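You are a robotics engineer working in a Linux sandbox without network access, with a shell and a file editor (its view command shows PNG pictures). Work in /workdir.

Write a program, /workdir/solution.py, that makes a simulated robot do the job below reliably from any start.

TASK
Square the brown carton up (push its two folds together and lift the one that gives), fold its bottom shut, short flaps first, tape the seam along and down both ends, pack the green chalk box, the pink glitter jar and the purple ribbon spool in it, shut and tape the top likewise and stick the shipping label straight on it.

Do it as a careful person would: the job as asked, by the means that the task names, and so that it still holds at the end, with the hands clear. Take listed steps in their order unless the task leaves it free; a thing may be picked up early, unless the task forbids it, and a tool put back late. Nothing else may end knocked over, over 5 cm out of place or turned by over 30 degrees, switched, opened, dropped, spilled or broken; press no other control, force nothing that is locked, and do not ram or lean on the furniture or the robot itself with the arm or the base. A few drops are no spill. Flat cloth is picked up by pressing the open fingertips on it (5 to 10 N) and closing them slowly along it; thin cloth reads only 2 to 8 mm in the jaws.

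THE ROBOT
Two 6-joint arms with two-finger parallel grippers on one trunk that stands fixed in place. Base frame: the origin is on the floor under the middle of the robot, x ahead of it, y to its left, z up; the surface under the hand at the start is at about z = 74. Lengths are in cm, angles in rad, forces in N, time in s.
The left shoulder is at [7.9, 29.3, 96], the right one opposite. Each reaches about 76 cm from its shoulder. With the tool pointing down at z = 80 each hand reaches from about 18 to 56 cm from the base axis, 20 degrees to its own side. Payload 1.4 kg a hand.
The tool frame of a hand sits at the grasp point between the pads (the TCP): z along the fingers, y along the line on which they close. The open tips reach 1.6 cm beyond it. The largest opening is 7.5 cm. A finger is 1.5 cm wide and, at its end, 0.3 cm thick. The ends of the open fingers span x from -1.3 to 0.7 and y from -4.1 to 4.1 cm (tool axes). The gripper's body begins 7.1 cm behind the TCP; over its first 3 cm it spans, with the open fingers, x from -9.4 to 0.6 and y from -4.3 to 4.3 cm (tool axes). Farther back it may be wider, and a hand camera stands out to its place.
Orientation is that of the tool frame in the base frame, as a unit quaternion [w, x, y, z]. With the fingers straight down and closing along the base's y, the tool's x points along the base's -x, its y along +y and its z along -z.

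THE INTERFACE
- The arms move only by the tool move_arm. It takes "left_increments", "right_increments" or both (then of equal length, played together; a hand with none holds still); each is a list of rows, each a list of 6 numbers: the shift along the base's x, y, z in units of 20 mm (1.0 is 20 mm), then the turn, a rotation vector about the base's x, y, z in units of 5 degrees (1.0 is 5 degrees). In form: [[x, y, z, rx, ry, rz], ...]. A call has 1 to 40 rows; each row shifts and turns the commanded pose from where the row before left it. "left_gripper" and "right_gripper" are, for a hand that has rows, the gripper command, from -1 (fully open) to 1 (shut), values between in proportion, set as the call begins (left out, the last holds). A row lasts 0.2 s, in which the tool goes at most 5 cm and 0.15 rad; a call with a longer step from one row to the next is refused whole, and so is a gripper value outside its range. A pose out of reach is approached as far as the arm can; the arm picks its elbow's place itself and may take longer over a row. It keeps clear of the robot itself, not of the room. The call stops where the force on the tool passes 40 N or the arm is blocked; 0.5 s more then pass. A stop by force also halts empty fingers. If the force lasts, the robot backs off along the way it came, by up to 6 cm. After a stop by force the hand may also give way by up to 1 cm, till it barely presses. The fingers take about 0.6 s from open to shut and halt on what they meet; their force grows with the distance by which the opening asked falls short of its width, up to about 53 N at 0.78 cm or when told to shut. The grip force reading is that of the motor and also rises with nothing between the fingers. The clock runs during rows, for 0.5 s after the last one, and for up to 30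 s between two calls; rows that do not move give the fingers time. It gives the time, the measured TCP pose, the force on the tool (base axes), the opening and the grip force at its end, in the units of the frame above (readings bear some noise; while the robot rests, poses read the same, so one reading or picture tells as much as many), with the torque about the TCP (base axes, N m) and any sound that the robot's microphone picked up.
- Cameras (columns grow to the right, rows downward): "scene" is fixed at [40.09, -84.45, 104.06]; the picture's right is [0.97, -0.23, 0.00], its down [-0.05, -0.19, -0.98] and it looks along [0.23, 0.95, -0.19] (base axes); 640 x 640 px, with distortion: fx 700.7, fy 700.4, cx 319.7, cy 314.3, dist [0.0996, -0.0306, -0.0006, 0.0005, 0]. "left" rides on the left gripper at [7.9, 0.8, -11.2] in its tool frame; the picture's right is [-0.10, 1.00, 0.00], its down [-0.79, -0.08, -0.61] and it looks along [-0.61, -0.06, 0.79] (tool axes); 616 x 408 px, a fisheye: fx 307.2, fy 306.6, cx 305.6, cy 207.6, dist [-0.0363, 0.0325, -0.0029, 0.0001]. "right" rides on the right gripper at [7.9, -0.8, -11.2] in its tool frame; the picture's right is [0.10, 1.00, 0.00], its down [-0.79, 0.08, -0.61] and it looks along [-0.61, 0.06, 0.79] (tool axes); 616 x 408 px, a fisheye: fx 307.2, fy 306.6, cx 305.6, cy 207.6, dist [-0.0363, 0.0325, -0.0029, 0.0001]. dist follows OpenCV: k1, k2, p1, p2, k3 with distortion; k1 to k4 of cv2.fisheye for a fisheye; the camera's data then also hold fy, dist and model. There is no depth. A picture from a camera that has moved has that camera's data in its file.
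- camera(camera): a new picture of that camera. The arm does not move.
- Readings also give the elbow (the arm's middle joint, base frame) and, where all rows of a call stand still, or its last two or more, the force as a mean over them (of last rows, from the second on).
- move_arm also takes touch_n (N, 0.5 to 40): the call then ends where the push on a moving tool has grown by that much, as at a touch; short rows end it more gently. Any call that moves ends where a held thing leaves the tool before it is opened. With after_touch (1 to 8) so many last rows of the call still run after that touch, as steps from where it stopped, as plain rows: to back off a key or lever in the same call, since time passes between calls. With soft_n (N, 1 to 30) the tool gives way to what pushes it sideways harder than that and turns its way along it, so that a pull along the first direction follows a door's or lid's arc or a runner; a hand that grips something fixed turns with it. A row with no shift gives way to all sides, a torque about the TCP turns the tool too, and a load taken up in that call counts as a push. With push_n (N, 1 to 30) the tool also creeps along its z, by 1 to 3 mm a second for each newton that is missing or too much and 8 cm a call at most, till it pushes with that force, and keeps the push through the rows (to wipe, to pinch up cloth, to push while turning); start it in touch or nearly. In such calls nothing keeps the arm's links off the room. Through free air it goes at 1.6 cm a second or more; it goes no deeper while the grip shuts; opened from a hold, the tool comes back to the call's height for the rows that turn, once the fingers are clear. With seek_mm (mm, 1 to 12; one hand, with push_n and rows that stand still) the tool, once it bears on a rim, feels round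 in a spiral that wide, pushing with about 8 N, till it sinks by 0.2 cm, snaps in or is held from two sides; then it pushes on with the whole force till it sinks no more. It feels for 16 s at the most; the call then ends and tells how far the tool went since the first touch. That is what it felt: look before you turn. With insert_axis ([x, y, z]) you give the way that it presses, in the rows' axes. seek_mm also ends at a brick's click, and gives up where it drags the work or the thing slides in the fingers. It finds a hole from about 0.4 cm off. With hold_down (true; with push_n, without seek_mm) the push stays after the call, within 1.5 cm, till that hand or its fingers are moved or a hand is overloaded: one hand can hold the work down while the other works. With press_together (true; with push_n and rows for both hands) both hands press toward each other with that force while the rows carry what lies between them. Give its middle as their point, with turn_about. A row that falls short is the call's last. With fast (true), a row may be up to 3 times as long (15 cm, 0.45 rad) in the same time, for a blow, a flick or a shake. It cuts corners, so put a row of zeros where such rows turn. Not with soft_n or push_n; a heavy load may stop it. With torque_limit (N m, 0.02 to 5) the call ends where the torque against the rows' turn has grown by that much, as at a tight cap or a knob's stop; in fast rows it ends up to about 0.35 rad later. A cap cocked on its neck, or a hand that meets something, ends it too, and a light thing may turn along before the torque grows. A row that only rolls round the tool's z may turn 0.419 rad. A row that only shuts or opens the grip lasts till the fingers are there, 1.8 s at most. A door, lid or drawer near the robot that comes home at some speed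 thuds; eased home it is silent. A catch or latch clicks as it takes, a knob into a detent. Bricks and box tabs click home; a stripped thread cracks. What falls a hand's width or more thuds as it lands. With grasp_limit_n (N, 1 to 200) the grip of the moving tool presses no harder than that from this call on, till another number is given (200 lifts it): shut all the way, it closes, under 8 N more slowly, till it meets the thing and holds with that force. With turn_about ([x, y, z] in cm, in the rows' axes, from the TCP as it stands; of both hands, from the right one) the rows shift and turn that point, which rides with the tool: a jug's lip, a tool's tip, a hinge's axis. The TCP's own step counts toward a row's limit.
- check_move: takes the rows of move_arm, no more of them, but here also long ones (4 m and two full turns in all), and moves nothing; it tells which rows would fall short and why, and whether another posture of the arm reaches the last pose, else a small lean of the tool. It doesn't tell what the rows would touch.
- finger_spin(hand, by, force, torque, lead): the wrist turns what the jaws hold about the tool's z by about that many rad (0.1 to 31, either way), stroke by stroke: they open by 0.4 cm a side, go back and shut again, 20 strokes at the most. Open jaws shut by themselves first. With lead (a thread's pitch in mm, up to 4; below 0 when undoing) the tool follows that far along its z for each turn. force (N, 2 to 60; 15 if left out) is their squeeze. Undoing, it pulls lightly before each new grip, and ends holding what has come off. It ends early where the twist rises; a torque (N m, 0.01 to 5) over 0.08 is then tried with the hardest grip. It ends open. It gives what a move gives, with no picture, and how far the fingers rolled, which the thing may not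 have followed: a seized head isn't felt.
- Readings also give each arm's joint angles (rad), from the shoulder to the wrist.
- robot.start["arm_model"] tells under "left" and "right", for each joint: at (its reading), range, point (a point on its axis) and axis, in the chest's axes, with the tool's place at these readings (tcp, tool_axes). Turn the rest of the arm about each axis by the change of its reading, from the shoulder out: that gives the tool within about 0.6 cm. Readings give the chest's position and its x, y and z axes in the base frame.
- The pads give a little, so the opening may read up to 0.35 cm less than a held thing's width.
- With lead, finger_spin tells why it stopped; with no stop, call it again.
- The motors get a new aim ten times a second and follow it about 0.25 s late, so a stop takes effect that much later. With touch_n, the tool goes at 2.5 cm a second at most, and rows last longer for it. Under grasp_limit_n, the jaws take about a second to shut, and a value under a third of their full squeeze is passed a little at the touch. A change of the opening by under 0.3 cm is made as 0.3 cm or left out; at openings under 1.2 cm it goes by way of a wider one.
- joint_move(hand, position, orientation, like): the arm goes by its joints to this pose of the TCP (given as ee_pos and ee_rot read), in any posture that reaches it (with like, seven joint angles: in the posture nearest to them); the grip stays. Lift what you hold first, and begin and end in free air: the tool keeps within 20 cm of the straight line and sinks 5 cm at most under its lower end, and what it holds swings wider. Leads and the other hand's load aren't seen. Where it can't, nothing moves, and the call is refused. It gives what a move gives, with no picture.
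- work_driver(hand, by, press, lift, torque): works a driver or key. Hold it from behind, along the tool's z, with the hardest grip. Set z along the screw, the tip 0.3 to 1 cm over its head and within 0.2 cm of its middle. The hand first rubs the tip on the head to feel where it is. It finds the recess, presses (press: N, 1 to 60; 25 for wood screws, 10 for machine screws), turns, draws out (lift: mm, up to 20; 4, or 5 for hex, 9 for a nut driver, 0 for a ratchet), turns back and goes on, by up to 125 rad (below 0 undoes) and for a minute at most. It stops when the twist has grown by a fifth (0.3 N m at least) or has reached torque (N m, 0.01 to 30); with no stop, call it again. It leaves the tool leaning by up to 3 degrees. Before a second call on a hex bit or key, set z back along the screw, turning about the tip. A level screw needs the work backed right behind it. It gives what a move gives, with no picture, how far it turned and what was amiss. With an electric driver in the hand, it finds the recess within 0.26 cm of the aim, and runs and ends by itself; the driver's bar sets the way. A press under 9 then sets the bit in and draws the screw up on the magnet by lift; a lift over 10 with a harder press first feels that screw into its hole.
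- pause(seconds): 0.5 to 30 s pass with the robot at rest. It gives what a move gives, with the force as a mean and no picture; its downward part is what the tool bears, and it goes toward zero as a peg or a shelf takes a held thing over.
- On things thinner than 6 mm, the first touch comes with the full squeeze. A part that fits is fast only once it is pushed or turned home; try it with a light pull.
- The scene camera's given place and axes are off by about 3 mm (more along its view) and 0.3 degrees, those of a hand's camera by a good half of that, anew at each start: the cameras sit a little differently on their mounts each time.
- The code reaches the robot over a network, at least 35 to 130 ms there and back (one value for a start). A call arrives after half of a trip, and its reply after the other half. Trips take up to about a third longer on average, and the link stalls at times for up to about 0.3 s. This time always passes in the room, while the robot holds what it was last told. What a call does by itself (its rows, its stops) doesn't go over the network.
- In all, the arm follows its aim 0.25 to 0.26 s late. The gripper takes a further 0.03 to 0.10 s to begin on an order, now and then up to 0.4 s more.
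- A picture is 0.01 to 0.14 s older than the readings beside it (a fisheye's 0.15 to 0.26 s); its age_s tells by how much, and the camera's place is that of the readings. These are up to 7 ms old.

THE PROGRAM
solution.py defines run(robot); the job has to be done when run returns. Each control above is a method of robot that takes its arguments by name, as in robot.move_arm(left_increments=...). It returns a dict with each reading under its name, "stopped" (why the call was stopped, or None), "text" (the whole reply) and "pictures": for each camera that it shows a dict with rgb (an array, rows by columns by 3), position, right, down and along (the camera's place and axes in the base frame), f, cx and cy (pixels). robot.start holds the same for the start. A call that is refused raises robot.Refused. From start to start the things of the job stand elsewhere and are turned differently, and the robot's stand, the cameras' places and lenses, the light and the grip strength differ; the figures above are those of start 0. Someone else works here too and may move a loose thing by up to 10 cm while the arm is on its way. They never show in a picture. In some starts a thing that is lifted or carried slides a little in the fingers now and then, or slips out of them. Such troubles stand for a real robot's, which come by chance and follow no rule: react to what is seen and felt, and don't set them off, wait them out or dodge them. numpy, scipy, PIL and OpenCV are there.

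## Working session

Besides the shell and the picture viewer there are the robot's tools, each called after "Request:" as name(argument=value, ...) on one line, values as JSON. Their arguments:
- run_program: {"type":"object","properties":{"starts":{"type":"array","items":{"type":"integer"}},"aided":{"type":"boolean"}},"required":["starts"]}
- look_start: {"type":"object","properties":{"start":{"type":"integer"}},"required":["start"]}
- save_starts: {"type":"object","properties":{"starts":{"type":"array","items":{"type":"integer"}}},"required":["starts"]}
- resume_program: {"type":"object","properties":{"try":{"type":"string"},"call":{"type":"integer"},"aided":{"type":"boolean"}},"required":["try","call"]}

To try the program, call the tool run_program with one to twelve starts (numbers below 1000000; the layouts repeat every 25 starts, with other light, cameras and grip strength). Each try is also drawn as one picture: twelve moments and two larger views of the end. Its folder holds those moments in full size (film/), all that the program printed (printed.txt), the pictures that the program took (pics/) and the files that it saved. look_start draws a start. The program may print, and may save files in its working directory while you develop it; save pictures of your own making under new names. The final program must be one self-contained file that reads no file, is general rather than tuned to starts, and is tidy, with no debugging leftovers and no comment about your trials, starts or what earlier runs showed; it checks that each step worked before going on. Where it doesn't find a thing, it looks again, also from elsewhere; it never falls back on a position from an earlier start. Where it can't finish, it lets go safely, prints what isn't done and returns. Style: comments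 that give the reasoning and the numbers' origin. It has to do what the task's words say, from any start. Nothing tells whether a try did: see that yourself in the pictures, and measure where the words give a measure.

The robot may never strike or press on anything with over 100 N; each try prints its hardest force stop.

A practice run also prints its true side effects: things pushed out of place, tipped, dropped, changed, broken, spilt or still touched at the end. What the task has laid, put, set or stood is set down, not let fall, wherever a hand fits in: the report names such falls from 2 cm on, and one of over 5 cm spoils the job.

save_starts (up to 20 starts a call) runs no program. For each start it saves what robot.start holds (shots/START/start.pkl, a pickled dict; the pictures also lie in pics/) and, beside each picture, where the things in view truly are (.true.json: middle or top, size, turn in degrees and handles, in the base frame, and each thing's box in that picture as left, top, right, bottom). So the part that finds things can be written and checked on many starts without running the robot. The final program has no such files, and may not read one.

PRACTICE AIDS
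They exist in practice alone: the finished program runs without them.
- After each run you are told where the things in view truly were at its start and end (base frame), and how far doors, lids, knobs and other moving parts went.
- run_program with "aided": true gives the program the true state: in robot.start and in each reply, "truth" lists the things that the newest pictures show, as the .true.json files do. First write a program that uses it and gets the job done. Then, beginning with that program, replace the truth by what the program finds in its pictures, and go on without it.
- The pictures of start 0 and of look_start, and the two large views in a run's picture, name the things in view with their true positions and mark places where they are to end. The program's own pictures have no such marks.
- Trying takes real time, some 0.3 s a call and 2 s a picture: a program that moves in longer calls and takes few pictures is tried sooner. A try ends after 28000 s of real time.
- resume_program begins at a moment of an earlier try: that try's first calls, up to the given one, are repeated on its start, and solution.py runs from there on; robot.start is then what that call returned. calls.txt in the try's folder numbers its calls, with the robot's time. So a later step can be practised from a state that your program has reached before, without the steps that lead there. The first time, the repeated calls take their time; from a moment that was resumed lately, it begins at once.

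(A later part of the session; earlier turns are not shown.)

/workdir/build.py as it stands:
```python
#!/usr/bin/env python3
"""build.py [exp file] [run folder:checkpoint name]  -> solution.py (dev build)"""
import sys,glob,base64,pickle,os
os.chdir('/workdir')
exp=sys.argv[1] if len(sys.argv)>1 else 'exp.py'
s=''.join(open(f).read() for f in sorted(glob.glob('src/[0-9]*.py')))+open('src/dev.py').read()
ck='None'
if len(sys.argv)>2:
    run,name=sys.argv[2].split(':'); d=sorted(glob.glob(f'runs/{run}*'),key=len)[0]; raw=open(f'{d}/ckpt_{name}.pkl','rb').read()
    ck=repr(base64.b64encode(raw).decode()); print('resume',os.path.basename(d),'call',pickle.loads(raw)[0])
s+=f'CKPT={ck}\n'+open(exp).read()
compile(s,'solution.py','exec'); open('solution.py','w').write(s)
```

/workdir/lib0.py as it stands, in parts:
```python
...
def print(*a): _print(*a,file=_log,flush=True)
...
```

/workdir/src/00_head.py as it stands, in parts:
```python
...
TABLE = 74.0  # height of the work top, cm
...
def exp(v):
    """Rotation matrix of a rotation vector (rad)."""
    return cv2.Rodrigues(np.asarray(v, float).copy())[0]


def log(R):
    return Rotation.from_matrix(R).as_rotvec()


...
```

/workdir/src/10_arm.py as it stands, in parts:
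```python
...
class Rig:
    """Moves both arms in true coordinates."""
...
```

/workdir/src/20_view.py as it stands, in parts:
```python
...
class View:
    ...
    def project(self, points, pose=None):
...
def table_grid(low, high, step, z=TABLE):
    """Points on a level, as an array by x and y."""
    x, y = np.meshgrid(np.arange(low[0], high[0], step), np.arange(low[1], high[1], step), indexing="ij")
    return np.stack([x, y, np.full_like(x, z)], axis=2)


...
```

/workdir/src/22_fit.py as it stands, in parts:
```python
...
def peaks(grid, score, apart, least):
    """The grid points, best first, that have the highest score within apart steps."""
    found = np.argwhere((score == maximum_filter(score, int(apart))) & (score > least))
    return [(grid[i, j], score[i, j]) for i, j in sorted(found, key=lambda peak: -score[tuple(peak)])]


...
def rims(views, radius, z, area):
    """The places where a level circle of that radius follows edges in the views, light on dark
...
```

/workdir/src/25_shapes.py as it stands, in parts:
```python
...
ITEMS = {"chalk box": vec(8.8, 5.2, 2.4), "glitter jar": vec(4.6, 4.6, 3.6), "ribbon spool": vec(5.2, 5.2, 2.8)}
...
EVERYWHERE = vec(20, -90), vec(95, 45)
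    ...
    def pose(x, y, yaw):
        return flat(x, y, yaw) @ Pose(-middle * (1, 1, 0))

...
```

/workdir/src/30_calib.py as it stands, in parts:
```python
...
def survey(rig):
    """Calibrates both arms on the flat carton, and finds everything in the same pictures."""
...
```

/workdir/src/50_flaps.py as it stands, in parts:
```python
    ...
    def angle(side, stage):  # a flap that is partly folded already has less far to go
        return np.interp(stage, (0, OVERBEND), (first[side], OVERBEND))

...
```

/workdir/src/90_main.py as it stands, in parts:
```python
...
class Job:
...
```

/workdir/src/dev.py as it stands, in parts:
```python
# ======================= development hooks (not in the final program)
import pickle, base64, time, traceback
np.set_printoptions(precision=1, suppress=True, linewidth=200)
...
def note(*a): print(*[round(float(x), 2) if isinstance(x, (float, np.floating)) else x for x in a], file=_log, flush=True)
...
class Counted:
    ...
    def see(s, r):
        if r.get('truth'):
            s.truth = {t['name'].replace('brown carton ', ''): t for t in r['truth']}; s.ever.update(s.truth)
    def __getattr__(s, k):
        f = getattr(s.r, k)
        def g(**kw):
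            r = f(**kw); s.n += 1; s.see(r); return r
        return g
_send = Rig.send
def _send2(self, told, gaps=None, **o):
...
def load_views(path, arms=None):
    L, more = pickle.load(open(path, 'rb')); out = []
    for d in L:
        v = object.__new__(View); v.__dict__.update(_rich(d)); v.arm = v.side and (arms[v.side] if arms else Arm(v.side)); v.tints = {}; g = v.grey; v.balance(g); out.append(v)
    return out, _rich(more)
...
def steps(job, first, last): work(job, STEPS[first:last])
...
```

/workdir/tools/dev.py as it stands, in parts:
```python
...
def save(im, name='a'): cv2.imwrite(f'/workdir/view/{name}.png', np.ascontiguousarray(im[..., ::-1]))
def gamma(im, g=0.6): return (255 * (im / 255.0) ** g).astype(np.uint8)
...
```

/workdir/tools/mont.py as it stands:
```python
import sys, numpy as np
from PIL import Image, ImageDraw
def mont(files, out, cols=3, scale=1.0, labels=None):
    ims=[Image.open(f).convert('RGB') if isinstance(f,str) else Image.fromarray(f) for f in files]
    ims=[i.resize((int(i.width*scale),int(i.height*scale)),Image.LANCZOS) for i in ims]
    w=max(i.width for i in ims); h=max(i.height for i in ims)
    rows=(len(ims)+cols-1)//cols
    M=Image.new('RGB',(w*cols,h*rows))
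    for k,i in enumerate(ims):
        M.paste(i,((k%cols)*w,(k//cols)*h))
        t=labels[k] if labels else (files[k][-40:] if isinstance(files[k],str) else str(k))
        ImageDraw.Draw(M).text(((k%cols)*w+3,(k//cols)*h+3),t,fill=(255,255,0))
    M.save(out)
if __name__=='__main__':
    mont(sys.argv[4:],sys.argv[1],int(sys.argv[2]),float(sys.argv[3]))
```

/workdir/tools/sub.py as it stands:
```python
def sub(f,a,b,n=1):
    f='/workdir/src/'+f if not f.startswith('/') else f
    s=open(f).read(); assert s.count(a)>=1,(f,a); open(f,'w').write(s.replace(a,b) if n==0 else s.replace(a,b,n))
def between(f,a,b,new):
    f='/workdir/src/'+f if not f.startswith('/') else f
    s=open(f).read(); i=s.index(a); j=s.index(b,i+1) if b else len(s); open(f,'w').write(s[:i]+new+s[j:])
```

```bash
cd /workdir; cp src/22_fit.py /tmp/22_fit_old.py; python3 - <<'E'
exec(open('/workdir/tools/sub.py').read())
between('22_fit.py','def rims(',None,'''def rims(views, radius, z, area):
    """The places where a level circle of that radius follows edges in the views, light on dark
    or dark on light, each with the share of the circle that does."""
    step = 0.12  # a pixel at the usual distance
    knots, reach = table_grid(*area, 8 * step, z), int(radius / step) + 3

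    def fine(values):
        """Only every eighth point is projected, to save time."""
        return cv2.resize(values.reshape(*knots.shape[:2], -1).astype(np.float32), None, fx=8, fy=8)

    def round_ring(values, weights=1):
        return cv2.filter2D(values, -1, (ring * weights).astype(np.float32), borderType=cv2.BORDER_CONSTANT)

    offsets = step * (np.arange(-reach, reach + 1)[:, None] + 1j * np.arange(-reach, reach + 1))
    ring = np.exp(-((np.abs(offsets) - radius) / step) ** 2)
    ring /= ring.sum()
    # Doubled angles make the sense of an edge immaterial.
    doubled, total, cover = 2 * np.angle(offsets), 0, 0
    for view in views:
        source = fine(view.project(knots.reshape(-1, 3)))
        light, seen = (cv2.remap(channel, source, None, cv2.INTER_LINEAR) for channel in (view.light, 1 - view.hidden.astype(np.float32)))
        a, b = np.gradient(cv2.GaussianBlur(np.log(light + 0.05), (7, 7), 0.8))
        # A step of 3 % in brightness, about the grain's height, counts half.
        weight = (cv2.erode(seen, np.ones((5, 5))) > 0.99) / (a * a + b * b + 0.012 ** 2)
        score = round_ring((a * a - b * b) * weight, np.cos(doubled)) + round_ring(2 * a * b * weight, np.sin(doubled))
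        # Pictures taken from different postures agree to about 0.3 cm.
        total = total + 0.2 * score + 0.8 * cv2.dilate(score, np.ones((3, 3) if len(views) < 3 else (7, 7))).clip(0)
        cover = cover + seen
    return peaks(fine(knots).astype(float), gaussian_filter(total / (0.3 + round_ring(cover)), 1.5), radius / step, 0.2)[:8]
''')
E
cat > /tmp/t.py <<'E'
exec(open('/workdir/tools/dev.py').read())
import time,resource
old={**globals()}; exec(open('/tmp/22_fit_old.py').read(),old)
for run in ('095_start120','095_start124'):
    views,more=load_views(f'/workdir/runs/{run}/survey.pkl')
    print(views[0].light.dtype)
    for name in ('glitter jar','ribbon spool'):
        for f in (rims,old['rims']):
            t=time.process_time(); r=f(views,ITEMS[name][0]/2,TABLE+ITEMS[name][2],EVERYWHERE)
            print(name,'%.1f s'%(time.process_time()-t),[(np.round(p[:2],2).tolist(),round(float(s),2)) for p,s in r[:3]],resource.getrusage(0).ru_maxrss//1000)
        p=r[0][0]
        for f in (rims,old['rims']):
            r=f(views[5:6],ITEMS[name][0]/2,TABLE+ITEMS[name][2],(p[:2]-5,p[:2]+5)); print('   ',[(np.round(p[:2],2).tolist(),round(float(s),2)) for p,s in r[:3]])
E
python3 /tmp/t.py; grep -n "fftconvolve\|minimum_filter\|maximum_filter" src/*.py
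```

```text
float32
glitter jar 1.8 s [([35.18, 8.46], 0.76), ([49.58, 30.18], 0.52), ([76.58, -24.9], 0.4)] 325
glitter jar 7.9 s [([35.24, 8.52], 0.76), ([49.64, 30.24], 0.52), ([76.64, -24.96], 0.4)] 424
    [([35.58, 7.18], 0.56), ([37.26, 3.52], 0.28), ([33.9, 3.52], 0.23)]
    [([35.64, 7.12], 0.55), ([40.2, 9.76], 0.2)]
ribbon spool 1.7 s [([35.3, 8.82], 0.8), ([50.18, 31.14], 0.41), ([45.74, 18.9], 0.41)] 424
ribbon spool 7.8 s [([35.36, 8.88], 0.8), ([50.24, 31.2], 0.42), ([45.8, 18.96], 0.41)] 442
    [([35.22, 8.98], 0.52), ([36.9, 4.3], 0.37), ([33.54, 4.3], 0.28)]
    [([35.16, 9.04], 0.52), ([36.84, 4.36], 0.34), ([33.48, 4.36], 0.26)]
float32
glitter jar 1.6 s [([35.66, 16.74], 0.59), ([53.18, -16.74], 0.51), ([65.18, -37.38], 0.48)] 442
glitter jar 7.3 s [([35.6, 16.8], 0.59), ([53.12, -16.8], 0.51), ([65.12, -37.44], 0.48)] 445
    [([35.7, 16.06], 0.51), ([36.66, 11.8], 0.26), ([31.14, 11.8], 0.21)]
    [([35.64, 16.0], 0.52), ([36.72, 11.8], 0.22)]
ribbon spool 1.5 s [([35.9, 16.86], 0.57), ([65.9, -37.62], 0.46), ([53.78, -16.62], 0.41)] 445
ribbon spool 7.3 s [([35.96, 16.92], 0.57), ([65.84, -37.56], 0.46), ([53.72, -16.56], 0.41)] 450
    [([36.3, 17.38], 0.47), ([35.7, 14.98], 0.22), ([36.9, 12.34], 0.22)]
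    [([36.0, 16.96], 0.48), ([35.64, 15.04], 0.22)]
src/00_head.py:8:from scipy.ndimage import gaussian_filter, map_coordinates, maximum_filter, minimum_filter, uniform_filter
src/00_head.py:10:from scipy.signal import fftconvolve
src/22_fit.py:83:    found = np.argwhere((score == maximum_filter(score, int(apart))) & (score > least))
```

```bash
cd /workdir; python3 - <<'E'
exec(open('/workdir/tools/sub.py').read())
sub('00_head.py','maximum_filter, minimum_filter, uniform_filter','maximum_filter, uniform_filter')
sub('00_head.py','from scipy.signal import fftconvolve\n','')
sub('dev.py','''        def g(**kw):
            r = f(**kw); s.n += 1; s.see(r); return r''','''        def g(**kw):
            dt = time.process_time() - _T[0]
            if dt > 12: note('  CPU', s.n, dt, 'MB', resource.getrusage(0).ru_maxrss // 1000)
            r = f(**kw); s.n += 1; s.see(r); _T[0] = time.process_time(); return r''')
sub('dev.py','import pickle, base64, time, traceback','import pickle, base64, time, traceback, resource\n_T = [time.process_time()]')
E
cat > exp.py <<'E'
def experiment(robot):
    note(resource.getrlimit(resource.RLIMIT_AS), resource.getrlimit(resource.RLIMIT_CPU), resource.getrlimit(resource.RLIMIT_DATA), cv2.getNumThreads())
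    job=Job(Rig(Counted(robot))); steps(job,0,1)
    note('MB', resource.getrusage(0).ru_maxrss // 1000, time.process_time())
E
./build.py; sed -n '/===== 2/,$p' runs/095_start105/log.txt | head -60
```

```text
===== 2 square the carton
  sees flat carton [ 50.3 -30.4 121.1] 0.94 3
  #107 flat [ 50.4 -30.4 120.3] err [-0.2  0.  -0.3] 2
  sees flat carton [ 42.7 -15.7 120.8] 0.92 3
  #122 flat [ 42.8 -15.7 120.8] err [-0.1 -0.3 -0.7] 2
  sees flat carton [ 42.  -16.1  92.1] 0.92 3
  #138 flat [ 42.2 -15.9  91.7] err [-0.1 -0.4 -1.2] 2
#146 table l tip 41.3 2.4 74.1 lag -0.4 0.0 0.9 (-1 2 0) F (-7 4 8) g 0.0
#146 table r tip 43.0 -34.1 74.4 lag 0.3 0.0 1.2 (0 -1 0) F (-5 1 6) g 0.57
{'left': array([18.3,  0.4,  0.1]), 'right': array([-18.2,  -0.3,   0.4])}
#148 touch l tip 41.3 2.4 74.2 lag -0.4 0.1 1.0 (-1 1 0) F (-5 5 9) g 0.0
#148 touch r tip 42.7 -32.1 74.6 lag -0.0 -0.2 0.1 (0 0 0) F (3 -4 -1) g 0.6
{'left': array([18.3,  0.4,  0.2]), 'right': array([-16.2,   0. ,   0.6])}
#150 push l tip 41.8 2.6 74.0 lag 0.2 0.3 0.8 (-1 0 0) F (-5 21 5) g 0.0
#150 push r tip 42.8 -32.0 74.4 lag 0.1 -0.1 0.5 (0 0 0) F (0 -18 4) g 0.5
{'left': array([18.5, -0.2,  0. ]), 'right': array([-16.1,  -0.1,   0.4])}
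  ERR 151 right [0.081, 0.007, 0.033, 0.138] arc
  ERR 151 left [0.081, -0.001, -0.045, -0.125] arc
#151 arc 10 l tip 41.9 2.5 74.0 lag 0.3 0.2 0.8 (-1 0 0) F (0 20 1) g 0.0
#151 arc 10 r tip 43.0 -31.9 76.2 lag 0.3 -0.2 0.0 (0 -1 0) F (2 -18 0) g 0.5
      wall 9.2 B 0,0,0,0 T 0,0,-,0
#152 arc 22 l tip 41.8 2.3 74.0 lag 0.2 0.0 0.8 (-1 0 0) F (-6 16 4) g 0.0
#152 arc 22 r tip 43.0 -31.1 79.2 lag 0.4 -0.2 0.4 (0 -1 0) F (5 -19 1) g 0.53
      wall 21.8 B 0,0,0,0 T 0,0,-,0
#153 arc 40 l tip 41.8 2.2 74.1 lag 0.2 -0.1 0.9 (-1 0 0) F (-3 11 5) g 0.0
#153 arc 40 r tip 42.9 -28.7 83.1 lag 0.3 -0.0 0.9 (1 -1 0) F (2 -13 6) g 0.57
      wall 40.5 B 0,0,0,- T 0,0,0,0
#154 arc 60 l tip 42.0 2.2 74.2 lag 0.3 -0.2 1.0 (-1 0 0) F (0 4 6) g 0.0
#154 arc 60 r tip 42.8 -24.9 86.2 lag 0.3 0.1 1.2 (1 -1 -1) F (4 -8 5) g 0.6
      wall 61.1 B 0,0,0,- T 0,0,0,0
#155 arc 90 l tip 42.0 2.1 74.2 lag 0.4 -0.2 1.0 (-1 0 0) F (-2 2 7) g 0.0
#155 arc 90 r tip 42.4 -17.3 88.2 lag 0.2 0.6 1.2 (2 -1 0) F (4 -2 4) g 0.62
      wall 94.1 B 0,0,0,- T 0,0,0,0
#157 arc 91 l tip 42.0 2.1 74.2 lag 0.4 -0.2 1.0 (-1 0 0) F (-1 2 6) g 0.0
#157 arc 91 r tip 42.3 -17.1 87.2 lag 0.1 -0.4 -0.3 (-2 -1 0) F (1 -1 8) g 3.55
      wall 99.5 B 0,0,0,0 T 0,0,0,-
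#158 arc 102 l tip 42.0 2.1 74.2 lag 0.4 -0.2 1.0 (-1 0 0) F (0 1 6) g 0.0
#158 arc 102 r tip 41.7 -14.1 86.6 lag -0.4 -0.1 -0.7 (-2 0 0) F (1 0 6) g 3.55
      wall 113.0 B 0,0,0,0 T 0,0,0,-
#161 arc 124 l tip 41.5 10.8 82.9 lag 0.1 0.4 -0.3 (1 -1 0) F (0 2 -2) g 0.0
#161 arc 124 r tip 41.2 -9.8 84.0 lag -0.7 -0.7 -1.1 (-2 2 -1) F (0 -1 6) g 3.55
      wall 133.8 B 0,0,0,0 T 0,0,-,0
#163 arc 85 l tip 41.5 10.7 83.1 lag 0.1 0.4 -0.1 (0 0 0) F (0 1 -1) g 0.0
#163 arc 85 r tip 42.2 -19.1 87.6 lag -0.1 0.1 0.1 (0 0 0) F (-7 2 0) g 3.52
      wall 92.7 B 0,0,0,0 T 0,0,-,0
  #169 SEE 41.6 -7.8 93.4 L sh -2 (0 0 0 0) q 0.92 | err -0.3 0.1 0.0 1 wall 92.3 B 0,0,0,0 T 0,0,0,0
CKPT 3 169 353.8
===== 3 stand it up
  stand 29 86 right [105, -1]
  confirm [-0.2 -0.2  0.5] 0.94 0.94
#174 shut r tip 35.3 -8.5 91.0 lag 0.4 0.1 0.6 (0 -2 -1) F (0 -1 -2) g 0.25
  #184 SEE 25.0 9.7 126.6 L sh -19 (0 0 0 0) q 0.77 | err -3.0 -0.1 3.8 61 wall 83.9 B -1,0,0,-7 T 0,0,1,1
CKPT 4 184 390.9
===== 4 fold its bottom
  catch up 186 right True [-0.1  0.2  1.5] [ 2.5 -0.4  0. ]
  confirm [-0.8  2.2  3.4] 0.78 0.74
  #198 SEE 26.1 7.4 175.1 L sh 11 (0 80 -5 0) q 0.84 | err -0.8 -0.7 3.6 18 wall 78.0 B -10,0,32,-7 T 0,0,2,-
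  confirm [ 1.7  6.3 44.3] 0.75 0.68
  catch up 209 right True [ 0.2 -0.2 -1.5] [-1.8 -1.7 -0.8]
  #212 SEE 26.0 16.4 154.9 L sh -23 (25 80 -20 15) q 0.80 | err -2.8 5.3 3.7 49 wall 67.9 B -11,1,32,-7 T 0,0,-1,-
```

Request:
run_program(starts=[106,119], aided=true)

```text
start 106: the program ran to its end; ended at 68 s after 39 calls; force stops 0; side effects: none; picture: runs/096_start106/film.png
truly, at the start (base frame, cm): brown carton middle [46.2, -15.0, 74.2], turned -60.0 degrees; green chalk box middle [31.3, 0.6, 75.2], turned -85.0 degrees; brown carton inside top [42.4, -17.3, 81.3], turned -60.0 degrees; pink glitter jar middle [44.8, 2.6, 75.8], turned -121.0 degrees; purple ribbon spool middle [38.6, 14.2, 75.4], turned -69.0 degrees; shipping label middle [48.5, 21.2, 81.5], turned -107.0 degrees; brown carton left bottom flap middle [37.6, -16.6, 74.8], turned to 0.0 degrees (shut 90.0, open 0.0); brown carton front bottom flap middle [38.8, -19.4, 74.2], turned to 0.0 degrees (shut 90.0, open 0.0); brown carton left wall middle [44.7, -12.4, 74.8], turned to 2.0 degrees (shut 90.0, open 0.0); brown carton back bottom flap middle [45.9, -31.4, 75.1], turned to 0.0 degrees (shut 90.0, open 0.0); brown carton right bottom flap middle [47.8, -33.8, 74.4], turned to -0.0 degrees (shut 90.0, open 0.0); brown carton back wall middle [53.3, -27.1, 75.1], turned to 178.0 degrees (shut 90.0, open 0.0); brown carton left top flap middle [51.8, -8.2, 74.8], turned to 0.0 degrees (shut 90.0, open 0.0); brown carton right wall middle [54.9, -29.7, 74.4], turned to 2.0 degrees (shut 90.0, open 0.0); brown carton front top flap middle [53.7, -10.6, 74.2], turned to 0.0 degrees (shut 90.0, open 0.0); brown carton back top flap middle [60.8, -22.7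, 75.1], turned to 0.0 degrees (shut 90.0, open 0.0)
truly, at the end (base frame, cm): green chalk box middle [31.3, 0.6, 75.2], turned -85.0 degrees; brown carton inside top [42.4, -17.3, 81.3], turned -60.0 degrees; pink glitter jar middle [44.8, 2.6, 75.8], turned -121.0 degrees; purple ribbon spool middle [38.6, 14.2, 75.4], turned -69.0 degrees; shipping label middle [48.5, 21.2, 81.5], turned -107.0 degrees; blue tape gun middle [49.1, -50.7, 76.9], turned 25.0 degrees; brown carton back bottom flap middle [45.9, -31.4, 75.1], turned to 0.0 degrees (shut 90.0, open 0.0); brown carton right bottom flap middle [47.8, -33.8, 74.4], turned to -0.0 degrees (shut 90.0, open 0.0); brown carton front bottom flap middle [38.8, -19.4, 74.2], turned to 0.0 degrees (shut 90.0, open 0.0); brown carton right wall middle [54.9, -29.7, 74.4], turned to 2.0 degrees (shut 90.0, open 0.0); brown carton back wall middle [53.3, -27.1, 75.1], turned to 178.0 degrees (shut 90.0, open 0.0); brown carton left bottom flap middle [37.6, -16.6, 74.8], turned to 0.0 degrees (shut 90.0, open 0.0)
truly, parts that move: brown carton left bottom flap turns from 90 (shut) to 0 (open) degrees: 0 at the start, 0 to 0 on the way, 0 at the end; brown carton front bottom flap turns from 90 (shut) to 0 (open) degrees: 0 at the start, 0 to 0 on the way, 0 at the end; brown carton left wall turns from 90 (shut) to 0 (open) degrees: 2 at the start, 2 to 2 on the way, 2 at the end; brown carton back bottom flap turns from 90 (shut) to 0 (open) degrees: 0 at the start, 0 to 0 on the way, 0 at the end; brown carton right bottom flap turns from 90 (shut) to 0 (open) degrees: -0 at the start, -0 to -0 on the way, -0 at the end; brown carton back wall turns from 90 (shut) to 0 (open) degrees: 178 at the start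, 178 to 178 on the way, 178 at the end; brown carton left top flap turns from 90 (shut) to 0 (open) degrees: 0 at the start, 0 to 0 on the way, 0 at the end; brown carton right wall turns from 90 (shut) to 0 (open) degrees: 2 at the start, 2 to 2 on the way, 2 at the end
The carton is packed, taped and labelled.

start 119: the program ran to its end; ended at 73 s after 39 calls; force stops 0; side effects: none; picture: runs/096_start119/film.png
truly, at the start (base frame, cm): brown carton middle [36.7, -6.5, 74.2], turned -87.0 degrees; green chalk box middle [42.1, 11.0, 75.2], turned -14.0 degrees; brown carton inside top [32.3, -6.7, 81.3], turned -87.0 degrees; pink glitter jar middle [35.6, 20.8, 75.8], turned -18.0 degrees; purple ribbon spool middle [32.4, 32.1, 75.4], turned 57.0 degrees; shipping label middle [55.8, 14.0, 81.5], turned -104.0 degrees; brown carton left bottom flap middle [28.4, -3.9, 74.8], turned to 0.0 degrees (shut 90.0, open 0.0); brown carton front bottom flap middle [28.1, -6.9, 74.2], turned to 0.0 degrees (shut 90.0, open 0.0); brown carton left wall middle [36.6, -3.5, 74.8], turned to 2.0 degrees (shut 90.0, open 0.0); brown carton back bottom flap middle [28.7, -20.9, 75.1], turned to 0.0 degrees (shut 90.0, open 0.0); brown carton back wall middle [37.4, -20.5, 75.1], turned to 178.0 degrees (shut 90.0, open 0.0); brown carton left top flap middle [44.8, -3.2, 74.8], turned to 0.0 degrees (shut 90.0, open 0.0); brown carton right bottom flap middle [29.3, -23.9, 74.4], turned to -0.0 degrees (shut 90.0, open 0.0); label feeder middle [59.0, 13.2, 77.7], turned -104.0 degrees; brown carton front top flap middle [45.4, -6.1, 74.2], turned to 0.0 degrees (shut 90.0, open 0.0); brown carton right wall middle [37.5, -23.5, 74.4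], turned to 2.0 degrees (shut 90.0, open 0.0)
truly, at the end (base frame, cm): brown carton middle [36.7, -6.5, 74.2], turned -87.0 degrees; green chalk box middle [42.1, 11.0, 75.2], turned -14.0 degrees; brown carton inside top [32.3, -6.7, 81.3], turned -87.0 degrees; pink glitter jar middle [35.6, 20.8, 75.8], turned -18.0 degrees; purple ribbon spool middle [32.4, 32.1, 75.4], turned 57.0 degrees; shipping label middle [55.8, 14.0, 81.5], turned -104.0 degrees; blue tape gun middle [46.4, -47.0, 76.9], turned 2.0 degrees; brown carton right bottom flap middle [29.3, -23.9, 74.4], turned to -0.0 degrees (shut 90.0, open 0.0); brown carton right wall middle [37.5, -23.5, 74.4], turned to 2.0 degrees (shut 90.0, open 0.0); brown carton back bottom flap middle [28.7, -20.9, 75.1], turned to 0.0 degrees (shut 90.0, open 0.0); brown carton back wall middle [37.4, -20.5, 75.1], turned to 178.0 degrees (shut 90.0, open 0.0); brown carton right top flap middle [45.7, -23.1, 74.4], turned to -0.0 degrees (shut 90.0, open 0.0)
truly, parts that move: brown carton left bottom flap turns from 90 (shut) to 0 (open) degrees: 0 at the start, 0 to 0 on the way, 0 at the end; brown carton front bottom flap turns from 90 (shut) to 0 (open) degrees: 0 at the start, 0 to 0 on the way, 0 at the end; brown carton left wall turns from 90 (shut) to 0 (open) degrees: 2 at the start, 2 to 2 on the way, 2 at the end; brown carton back bottom flap turns from 90 (shut) to 0 (open) degrees: 0 at the start, 0 to 0 on the way, 0 at the end; brown carton back wall turns from 90 (shut) to 0 (open) degrees: 178 at the start, 178 to 178 on the way, 178 at the end; brown carton left top flap turns from 90 (shut) to 0 (open) degrees: 0 at the start, 0 to 0 on the way, 0 at the end; brown carton right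 bottom flap turns from 90 (shut) to 0 (open) degrees: -0 at the start, -0 to -0 on the way, -0 at the end; brown carton front top flap turns from 90 (shut) to 0 (open) degrees: 0 at the start, 0 to 0 on the way, 0 at the end
The carton is packed, taped and labelled.
```

```bash
cd /workdir; cat runs/096_start106/log.txt runs/096_start119/log.txt; cat src/35_carton.py src/40_box.py
```

```text
(-1, -1) (-1, -1) (-1, -1) 2
  sees flat carton [ 48.8 -21.4 119.6] 0.84 3
calibration 19 0.34 [ 49.5 -21.1 120.5]
  sees leaflet [ 71.6 -12.3  -0.6] 0.67 20
  sees feeder [ 48.2  21.1 -16.6] 0.76 20
  sees gun [ 64.2 -49.4  25. ] 0.72 20
  sees chalk box [31.3  0.5 94.3] 0.74 20
  sees ribbon spool [38.5 14.2  0. ] 0.76 20
  sees glitter jar [44.4  2.3  0. ] 0.6 20
offset [-0.2 -0.   0. ]
CKPT 1 39 67.8
===== 1 make room
MB 415 11.81
(-1, -1) (-1, -1) (-1, -1) 2
  sees flat carton [ 37.2 -13.9  93.8] 0.84 3
calibration 20 0.44 [ 36.6 -13.2  93.6]
  sees leaflet [ 67.9 -18.5   6.1] 0.6 20
  sees feeder [ 54.8  14.6 -12.1] 0.87 20
  sees gun [ 60.9 -51.7  -0.5] 0.71 20
  sees chalk box [ 41.5  11.3 -13.1] 0.69 20
  sees ribbon spool [31.6 32.5  0. ] 0.69 20
  sees glitter jar [34.7 20.8  0. ] 0.57 20
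offset [-0.5  0.3  0. ]
CKPT 1 39 73.2
===== 1 make room
MB 424 12.22


# ---------------------------------------------------------------- the squared carton
# Its place is a frame on the table under its middle: x along the seams and toward the left
# arm, y toward the robot. Its working end faces up, or, while it lies, the robot.

HALF = vec(10.35, 7.33, 5.28)  # half of the shut carton's outer size
FLAP = 7.0
CREASE = 5.1  # from the middle to the long flaps' creases; the short ones' are 0.4 nearer
OPEN_HALF = CREASE + FLAP


class Carton:
    def __init__(self, place):
        self.place, self.lying, self.shear = place, True, 0.0
        self.flaps = np.zeros(4)  # at the working end: left, right, near, far; 0 is open, 90 shut
        self.taped, self.sealed = False, False  # whether that end is taped, and whether the other is
        self.labelled = False
        self.was = None  # the carton as it was before a move that has not been checked yet

    def expect(self, **state):
        """Notes what the move that now begins should make of it."""
        self.was = copy(self)
        vars(self).update(state)

    def middle(self):
        return self.place + Z * (HALF[1] * cosd(self.shear) if self.lying else HALF[2] if self.sealed else OPEN_HALF)

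    def lid(self):
        """The frame level with the creases of the upper long flaps."""
        return self.middle() + CREASE * Z

    def top(self):
        """The frame on the upper face of the shut flaps."""
        return self.middle() + HALF[2] * Z

    def parts(self):
        body = self.middle() @ Pose(R=rot(X, -90 * self.lying))
        along, across, sheets = 10.3 * X, 7.3 * vec(sind(self.shear), cosd(self.shear), 0), []
        for out, side, crease, angle in zip((along, -along, across, -across), (across, across, along, along),
                                            (4.7, 4.7, CREASE, CREASE), self.flaps):
            sheets.append([out + g * side + z * Z for g in (1, -1) for z in (CREASE, -CREASE)])
            for end, angle in ((1, angle), (-1, 90 * self.sealed)):
                flap = FLAP * (end * Z * cosd(angle) - unit(out) * sind(angle))
                sheets.append([out + g * (side - 0.65 * unit(side)) + end * crease * Z + t * flap for g in (1, -1) for t in (0, 1)])
        return [(body(sheet), "card") for sheet in sheets]

    def block(self):
        corners = self.place.inv()(np.vstack([sheet for sheet, _ in self.parts()]))
        return self.place @ Pose((corners.max(0) + corners.min(0)) / 2), np.ptp(corners, axis=0) / 2

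    def fitted(self, views):
        """A copy with place, shear and flaps corrected to the outline in the views, and how well it fits."""
        def model(x, y, yaw, shear):
            seen.place, seen.shear = flat(x, y, yaw), shear
            return seen.parts()

        def with_flap(k, angle):
            seen.flaps[k] = angle
            # A flap that is seen against card only keeps the angle it is meant to have.
            return sum(patch.evidence(seen.parts()) for patch in patches) - 3 * abs(angle - self.flaps[k])

        seen, patches = copy(self), patches_of(views, self.middle().p, 25)
        seen.flaps, seen.was = self.flaps.copy(), None
        x, y, yaw = numbers_of(self.place)
        numbers, _ = fit(patches, model, [(x, y, yaw, self.shear)], vec(3, 3, 10, 8))
        if not alike(flat(*numbers[:3]), self.place, 3, 15):  # on a long way the fit may lose its heading
            numbers, _ = fit(patches, model, [(*numbers[:2], yaw + turn, self.shear) for turn in range(-60, 61, 30)], vec(3, 3, 10, 8))
        if not self.lying:
            numbers[2] = 100 + wrap(numbers[2] - 100, 180)  # standing, it looks the same from both sides
        model(*numbers)
        # The short flaps stay shut under a creased long one, and all of them under the tape.
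        for k in range(4 if self.taped else 2 * (self.flaps[2:].max() > 20), 4):
            seen.flaps[k] = max(range(-20, 101, 5), key=lambda angle: with_flap(k, angle))
        numbers, quality = fit(patches, model, [numbers], vec(0.7, 0.7, 3, 3))
        model(*numbers)
        return seen, quality


def see_carton(rig, carton):
    """Measures the carton from the fixed camera and from each free hand; returns the pictures.
    Its last move may have failed, so it is also tried as it was before."""
    rig.room["carton"] = carton.block()
    hands = [outlooks(rig, side, carton.middle().p, (37, 45), (35, 55), ["carton"]) for side in SIDES if not rig.arms[side].holds]
    views = []
    for _ in range(3):
        views = [view for hand in hands for view in islice(hand, 1)] + [rig.look("scene")] + views[:len(hands)]
        seen, quality = max((guess.fitted(views) for guess in (carton, carton.was) if guess), key=lambda found: found[1])
        compare(rig, seen, quality, views)  # DEV
        if quality > 0.72:
            vars(carton).update(vars(seen))
            rig.room["carton"] = carton.block()
            return views
    raise Trouble("the carton does not look as it should")


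def confirm(rig, carton):
    """With the hands about to touch it: makes sure that nobody has moved the carton meanwhile."""
    seen, patches = copy(carton), patches_of([rig.look("scene")], carton.middle().p, 25)

    def model(x, y, yaw):
        seen.place = flat(x, y, yaw)
        return seen.parts()

    if patches:
        numbers, quality = fit(patches, model, [numbers_of(carton.place)], vec(3, 3, 10))
        note("  confirm", numbers - numbers_of(carton.place), quality, agreement(patches, carton.parts()))  # DEV
        if quality > agreement(patches, carton.parts()) + 0.12:
            raise Trouble("the carton has been moved")


# ---------------------------------------------------------------- moving the carton

def pinch(pitch, splay, flip):
    """Tool pose, about the lying carton's middle, that pinches the upper long flap halfway along,
    the fingers pitch degrees off the flap's plane and splay degrees off the crease."""
    lean = vec(0, -cosd(pitch), -sind(pitch))
    return Pose(vec(0, CREASE, 7.15) - 3.5 * lean, axes(X * cosd(splay) + lean * sind(splay), y=flip * np.cross(lean, X)))


def standing_way(rig, lying, place):
    """How a hand takes the lying carton by a bottom flap and stands it on its top flaps at place:
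    the side and the tool's poses, or None. No wrist can turn all of the quarter turn, so the flap
    bends a little at the start, and at the end the carton tips over its edge by itself."""
    stood = place @ Pose(R=rot(X, 90)) + OPEN_HALF * Z
    corners = np.array([(0, y, z) for y in (-OPEN_HALF, OPEN_HALF) for z in (-HALF[1], HALF[1])])

    def tilted(angle):
        return stood.turned(rot(place.R[:, 0], angle - 90), place(HALF[1] * Y))

    def fits(side, pose):
        return rig.margin(side, pose) > 0.06 and from_trunk(arm_balls(side, inverse(side, pose)[0], hand_balls(6))[:-8]) > 1.0

    options = []
    for side, *grasp in (("left", 130, 1), ("left", 135, 1), ("left", 120, 1), ("right", 55, -1), ("right", 85, -1), ("right", 105, -1)):
        low = next((p for p in range(20, 50, 3) if all(fits(side, lying @ pinch(p, *grasp) + (back * lying.R[:, 1] - 1.8 * Z)) for back in (0, 7))), 0)
        high = next((p for p in range(90, 60, -2) if fits(side, tilted(p) @ pinch(0, *grasp) + 4 * Z)
                     and fits(side, stood @ pinch(p - 90, *grasp) + 4 * Z)), 0)
        if low and high:
            options.append((2 * high - low, low, high, side, grasp))
    for _, low, high, side, grasp in sorted(options, reverse=True):
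        first, level, lift = lying @ pinch(low, *grasp), (0.6 - 3.5 * sind(low)) * Z, []
        for t in np.linspace(0, 1, 21)[1:]:
            pose = lying.toward(tilted(high), t)
            pose += (TABLE + 4.0 * min(1, 2 * t) - pose(corners)[:, 2].min()) * Z
            lift.append(pose @ pinch(low * max(0, 1 - 1.5 * t) ** 1.5, *grasp))
        if all(rig.margin(side, pose) > 0.02 for pose in lift):
            note("  stand", low, high, side, grasp)  # DEV
            return side, [first + (7 * lying.R[:, 1] + level), first + level, first + Z, *lift,
                          tilted(high) @ pinch(0, *grasp), stood @ pinch(high - 90, *grasp)]
    return None


def stand_up(rig, carton, place):
    way = standing_way(rig, carton.middle(), place)
    if not way:
        raise Trouble("no hand can stand the carton up")
    side, (before, around, shut, *lift, on_edge, stood) = way
    park(rig, OTHER[side])
    travel(rig, side, before, gap=6.0)
    confirm(rig, carton)
    rig.go(side, around, speed=1.2)
    rig.go(side, shut, speed=0.6, gap=0, rest=1)
    st(rig, 'shut', side)  # DEV
    carton.expect(place=place, lying=False)
    rig.play({side: lift})
    rig.go(side, on_edge, stood, speed=0.7)
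    rig.grip(side, 4)
    rig.shift(side, -2 * stood.R[:, 2], speed=1)
    rise(rig, side, 5, speed=1.2)


def flap_grips(height):
    """Pinches, in the standing carton's frame, of the near long flap whose crease is at that height."""
    return [Pose((x, 7.15, height + FLAP - 2.3), aslant(bearing, lean)) for lean in (0, 10, -10, 20, -20) for x in (0, -4, 4) for bearing in (0, 180)]


def carry_carton(rig, carton, goal):
    """Pinches the near long flap of the open carton and takes the carton toward goal, as far as the
    wrist can turn, with its far edge just trailing on the table."""
    park(rig, "left")
    for part in (1, 0.6, 0.35):
        way = [carton.place.toward(goal, t) for t in np.linspace(0, part, 16)]
        score, grip = max(((min(0.8, ease(rig, "right", [pose @ grip for pose in way[::5]], 5, ["carton"])), grip)
                           for grip in flap_grips(carton.lid().p[2] - TABLE)), key=lambda option: option[0])
        if score > 0.3:
            break
    else:
        raise Trouble("the right hand cannot reach the carton's flap")
    travel(rig, "right", eased(rig, "right", way[0] @ grip + 6 * Z), gap=5.0)
    confirm(rig, carton)
    rig.go("right", way[0] @ grip, speed=1.2)
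    rig.grip("right", 0)
    carton.expect(place=way[-1])
    rig.play({"right": [pose @ grip + 0.8 * Z for pose in way] + [way[-1] @ grip]})
    rig.grip("right", 4.0)
    rise(rig, "right", 6)


def pivot_grip(side, lying, out=0.0):
    """Tool pose, about a point of an end wall, that touches it with one corner of one fingertip;
    the finger's edges stand off by some 20 degrees, or a crease would catch on them."""
    splay, pitch, roll, tip = ((72, 30, 30, (0.7, -2.3, 1.6)) if side == "right" else
                               (29, 120, 148, (-1.3, -2.3, 1.6)) if lying else (29, 90, 212, (-1.3, 2.3, 1.6)))
    inward = -SIDES[side] * X
    fingers = inward * cosd(splay) - (Y * cosd(pitch) + Z * sind(pitch)) * sind(splay)
    return tip_at(-(HALF[0] + out) * inward, axes(fingers, x=inward) @ rot(Z, roll), vec(*tip))


def turning_way(carton, goal):
    """Where the line between the two pivots is as the carton is taken, lifted and set down at goal.
    The pivots lie to the robot's side of its middle, so that its weight turns it."""
    hold, foot = (vec(3.4, 0), -HALF[[2, 1]]) if carton.lying else (vec(4.5, -0.5), -vec(HALF[1], OPEN_HALF))
    first = carton.middle() @ Pose((0, *hold))
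    high = TABLE + np.hypot(*(hold - foot)) + 1.2
    last = goal @ Pose((0, -hold[1], hold[0] - foot[0] - 0.3))
    return first, first + (high - first.p[2]) * Z, last + (high - last.p[2]) * Z, last


def quarter_turn(rig, carton, goal):
    """Lifts the carton between two fingertips set on its end walls: it swings a quarter turn,
    top away from the robot, and is set down so. Two fingers a side would bind and slip."""
    (first, high, over, last), lying = turning_way(carton, goal), carton.lying

    def carry(pose, speed, squeeze=6.0, rest=0):
        ends = {side: pose @ pivot_grip(side, lying, -0.3) for side in SIDES}
        count = int(np.linalg.norm(ends["left"].p - rig.aim("left").p) / speed) + 3
        rig.play({side: [rig.aim(side).toward(ends[side], (k + 1) / count) for k in range(count)] for side in SIDES},
                 pushes={side: squeeze * (0.08 * Z - g * pose.R[:, 0]) for side, g in SIDES.items()}, rest=rest)
        showpivots(rig, pose)  # DEV

    for side in SIDES:
        travel(rig, side, first @ pivot_grip(side, lying, 3), gap=4.0)
    confirm(rig, carton)
    carry(first, 0.5, 0)
    carry(first, 0.5)
    carton.expect(place=goal, lying=not lying, flaps=np.zeros(4), taped=False, sealed=True)
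    carry(high, 0.4, rest=4)
    carry(over, 0.8)
    carry(last, 0.4)
    carry(last, 0.5, 0)
    rig.play({side: rig.line(side, last @ pivot_grip(side, lying, 3), speed=0.7) for side in SIDES})
```

View /workdir/runs/095_start105/film.png

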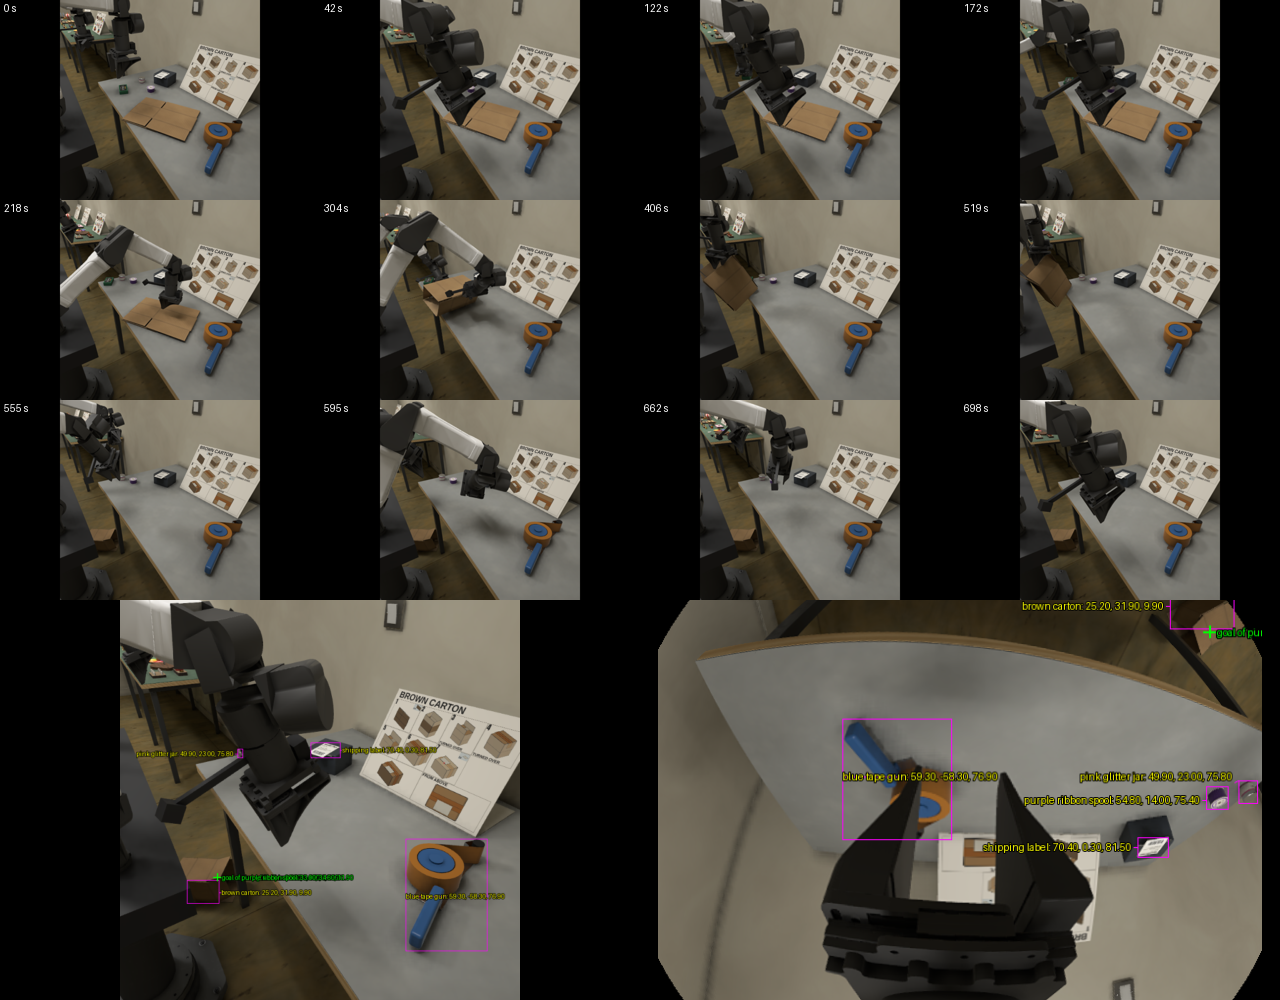

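```bash
cd /workdir; sed -n 163,186p runs/095_start105/calls.txt; ls runs/095_start105/pics | awk -F_ '$1>=164 && $1<=186' | grep png; rm -f view/a.png; python3 tools/mont.py view/a.png 4 0.55 $(ls runs/095_start105/pics/*.png | awk -F/ '{split($4,a,"_"); if (a[1]>=164 && a[1]<=186) print}')
```

```text
163 348.0 s move_arm
164 349.2 s move_arm
165 351.6 s move_arm
166 351.7 s camera
167 353.8 s move_arm
168 353.9 s camera
169 354.1 s camera
170 359.2 s move_arm
171 366.2 s move_arm
172 366.3 s camera
173 368.3 s move_arm
174 369.9 s move_arm
175 374.6 s move_arm
176 377.0 s move_arm
177 379.9 s move_arm
178 380.9 s move_arm
179 382.8 s move_arm
180 387.6 s move_arm
181 387.7 s camera
182 390.9 s move_arm
183 391.0 s camera
184 391.2 s camera
185 399.7 s move_arm
186 404.3 s move_arm
170_scene.png
```

```bash
cd /workdir; ls runs/095_start105/pics | tr '\n' ' ' | head -c 2000; cat > /tmp/t.py <<'E'
exec(open('/workdir/tools/dev.py').read())
ims=[]
for n in (169,184):
    views,more=load_views(f'/workdir/runs/095_start105/see_{n}.pkl')
    for v in views: ims.append(cv2.resize(gamma(v.rgb,0.8),(460,305) if v.side else (305,305))); print(n,v.side,v.pose.p)
save(np.vstack([np.hstack(ims[:3]),np.hstack(ims[3:])]))
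print({k:(t['centre'],t.get('tilt'),t.get('now')) for k,t in more['truth'].items()})
E
python3 /tmp/t.py
```

```text
000_left.json 000_left.png 000_right.json 000_right.png 000_scene.json 000_scene.png 001_left.json 001_left.png 002_right.json 002_right.png 004_scene.json 004_scene.png 006_right.json 006_right.png 009_right.json 009_right.png 011_right.json 011_right.png 014_right.json 014_right.png 016_right.json 016_right.png 019_right.json 019_right.png 021_right.json 021_right.png 024_right.json 024_right.png 028_left.json 028_left.png 030_left.json 030_left.png 033_left.json 033_left.png 035_left.json 035_left.png 037_left.json 037_left.png 041_left.json 041_left.png 043_left.json 043_left.png 045_left.json 045_left.png 048_scene.json 048_scene.png 051_left.json 051_left.png 058_left.json 058_left.png 073_left.json 073_left.png 076_left.json 076_left.png 078_left.json 078_left.png 080_left.json 080_left.png 087_left.json 087_left.png 102_left.json 102_left.png 109_left.json 109_left.png 124_left.json 124_left.png 127_right.json 127_right.png 128_scene.json 128_scene.png 133_scene.json 133_scene.png 142_left.json 142_left.png 144_right.json 144_right.png 145_scene.json 145_scene.png 151_scene.json 151_scene.png 159_left.json 159_left.png 162_right.json 162_right.png 163_scene.json 163_scene.png 170_scene.json 170_scene.png 193_left.json 193_left.png 195_right.json 195_right.png 196_scene.json 196_scene.png 199_scene.json 199_scene.png 209_left.json 209_left.png 211_right.json 211_right.png 212_scene.json 212_scene.png 216_scene.json 216_scene.png 223_left.json 223_left.png 225_right.json 225_right.png 226_scene.json 226_scene.png 229_scene.json 229_scene.png 236_left.json 236_left.png 239_right.json 239_right.png 240_scene.json 240_scene.png 243_scene.json 243_scene.png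 250_left.json 250_left.png 252_right.json 252_right.png 253_scene.json 253_scene.png 256_scene.json 256_scene.png 263_left.json 263_left.png 265_right.json 265_right.png 266_scene.json 266_scene.png 269_scene.json 269_scene.png 276_left.json 276_left.png 278_right.json 278_right.png 279_scene.json 279_scene.png169 left [ 26.7  18.7 101.8]
169 right [ 26.4 -34.5 102. ]
169 None [ 13.1 -88.2 128.2]
184 left [ 28.6  17.6 112.2]
184 right [ 28.8 -25.2 117.1]
184 None [ 13.1 -88.2 128.2]Traceback (most recent call last):
  File "/tmp/t.py", line 7, in <module>
    print({k:(t['centre'],t.get('tilt'),t.get('now')) for k,t in more['truth'].items()})
              ~^^^^^^^^^^
KeyError: 'centre'
```

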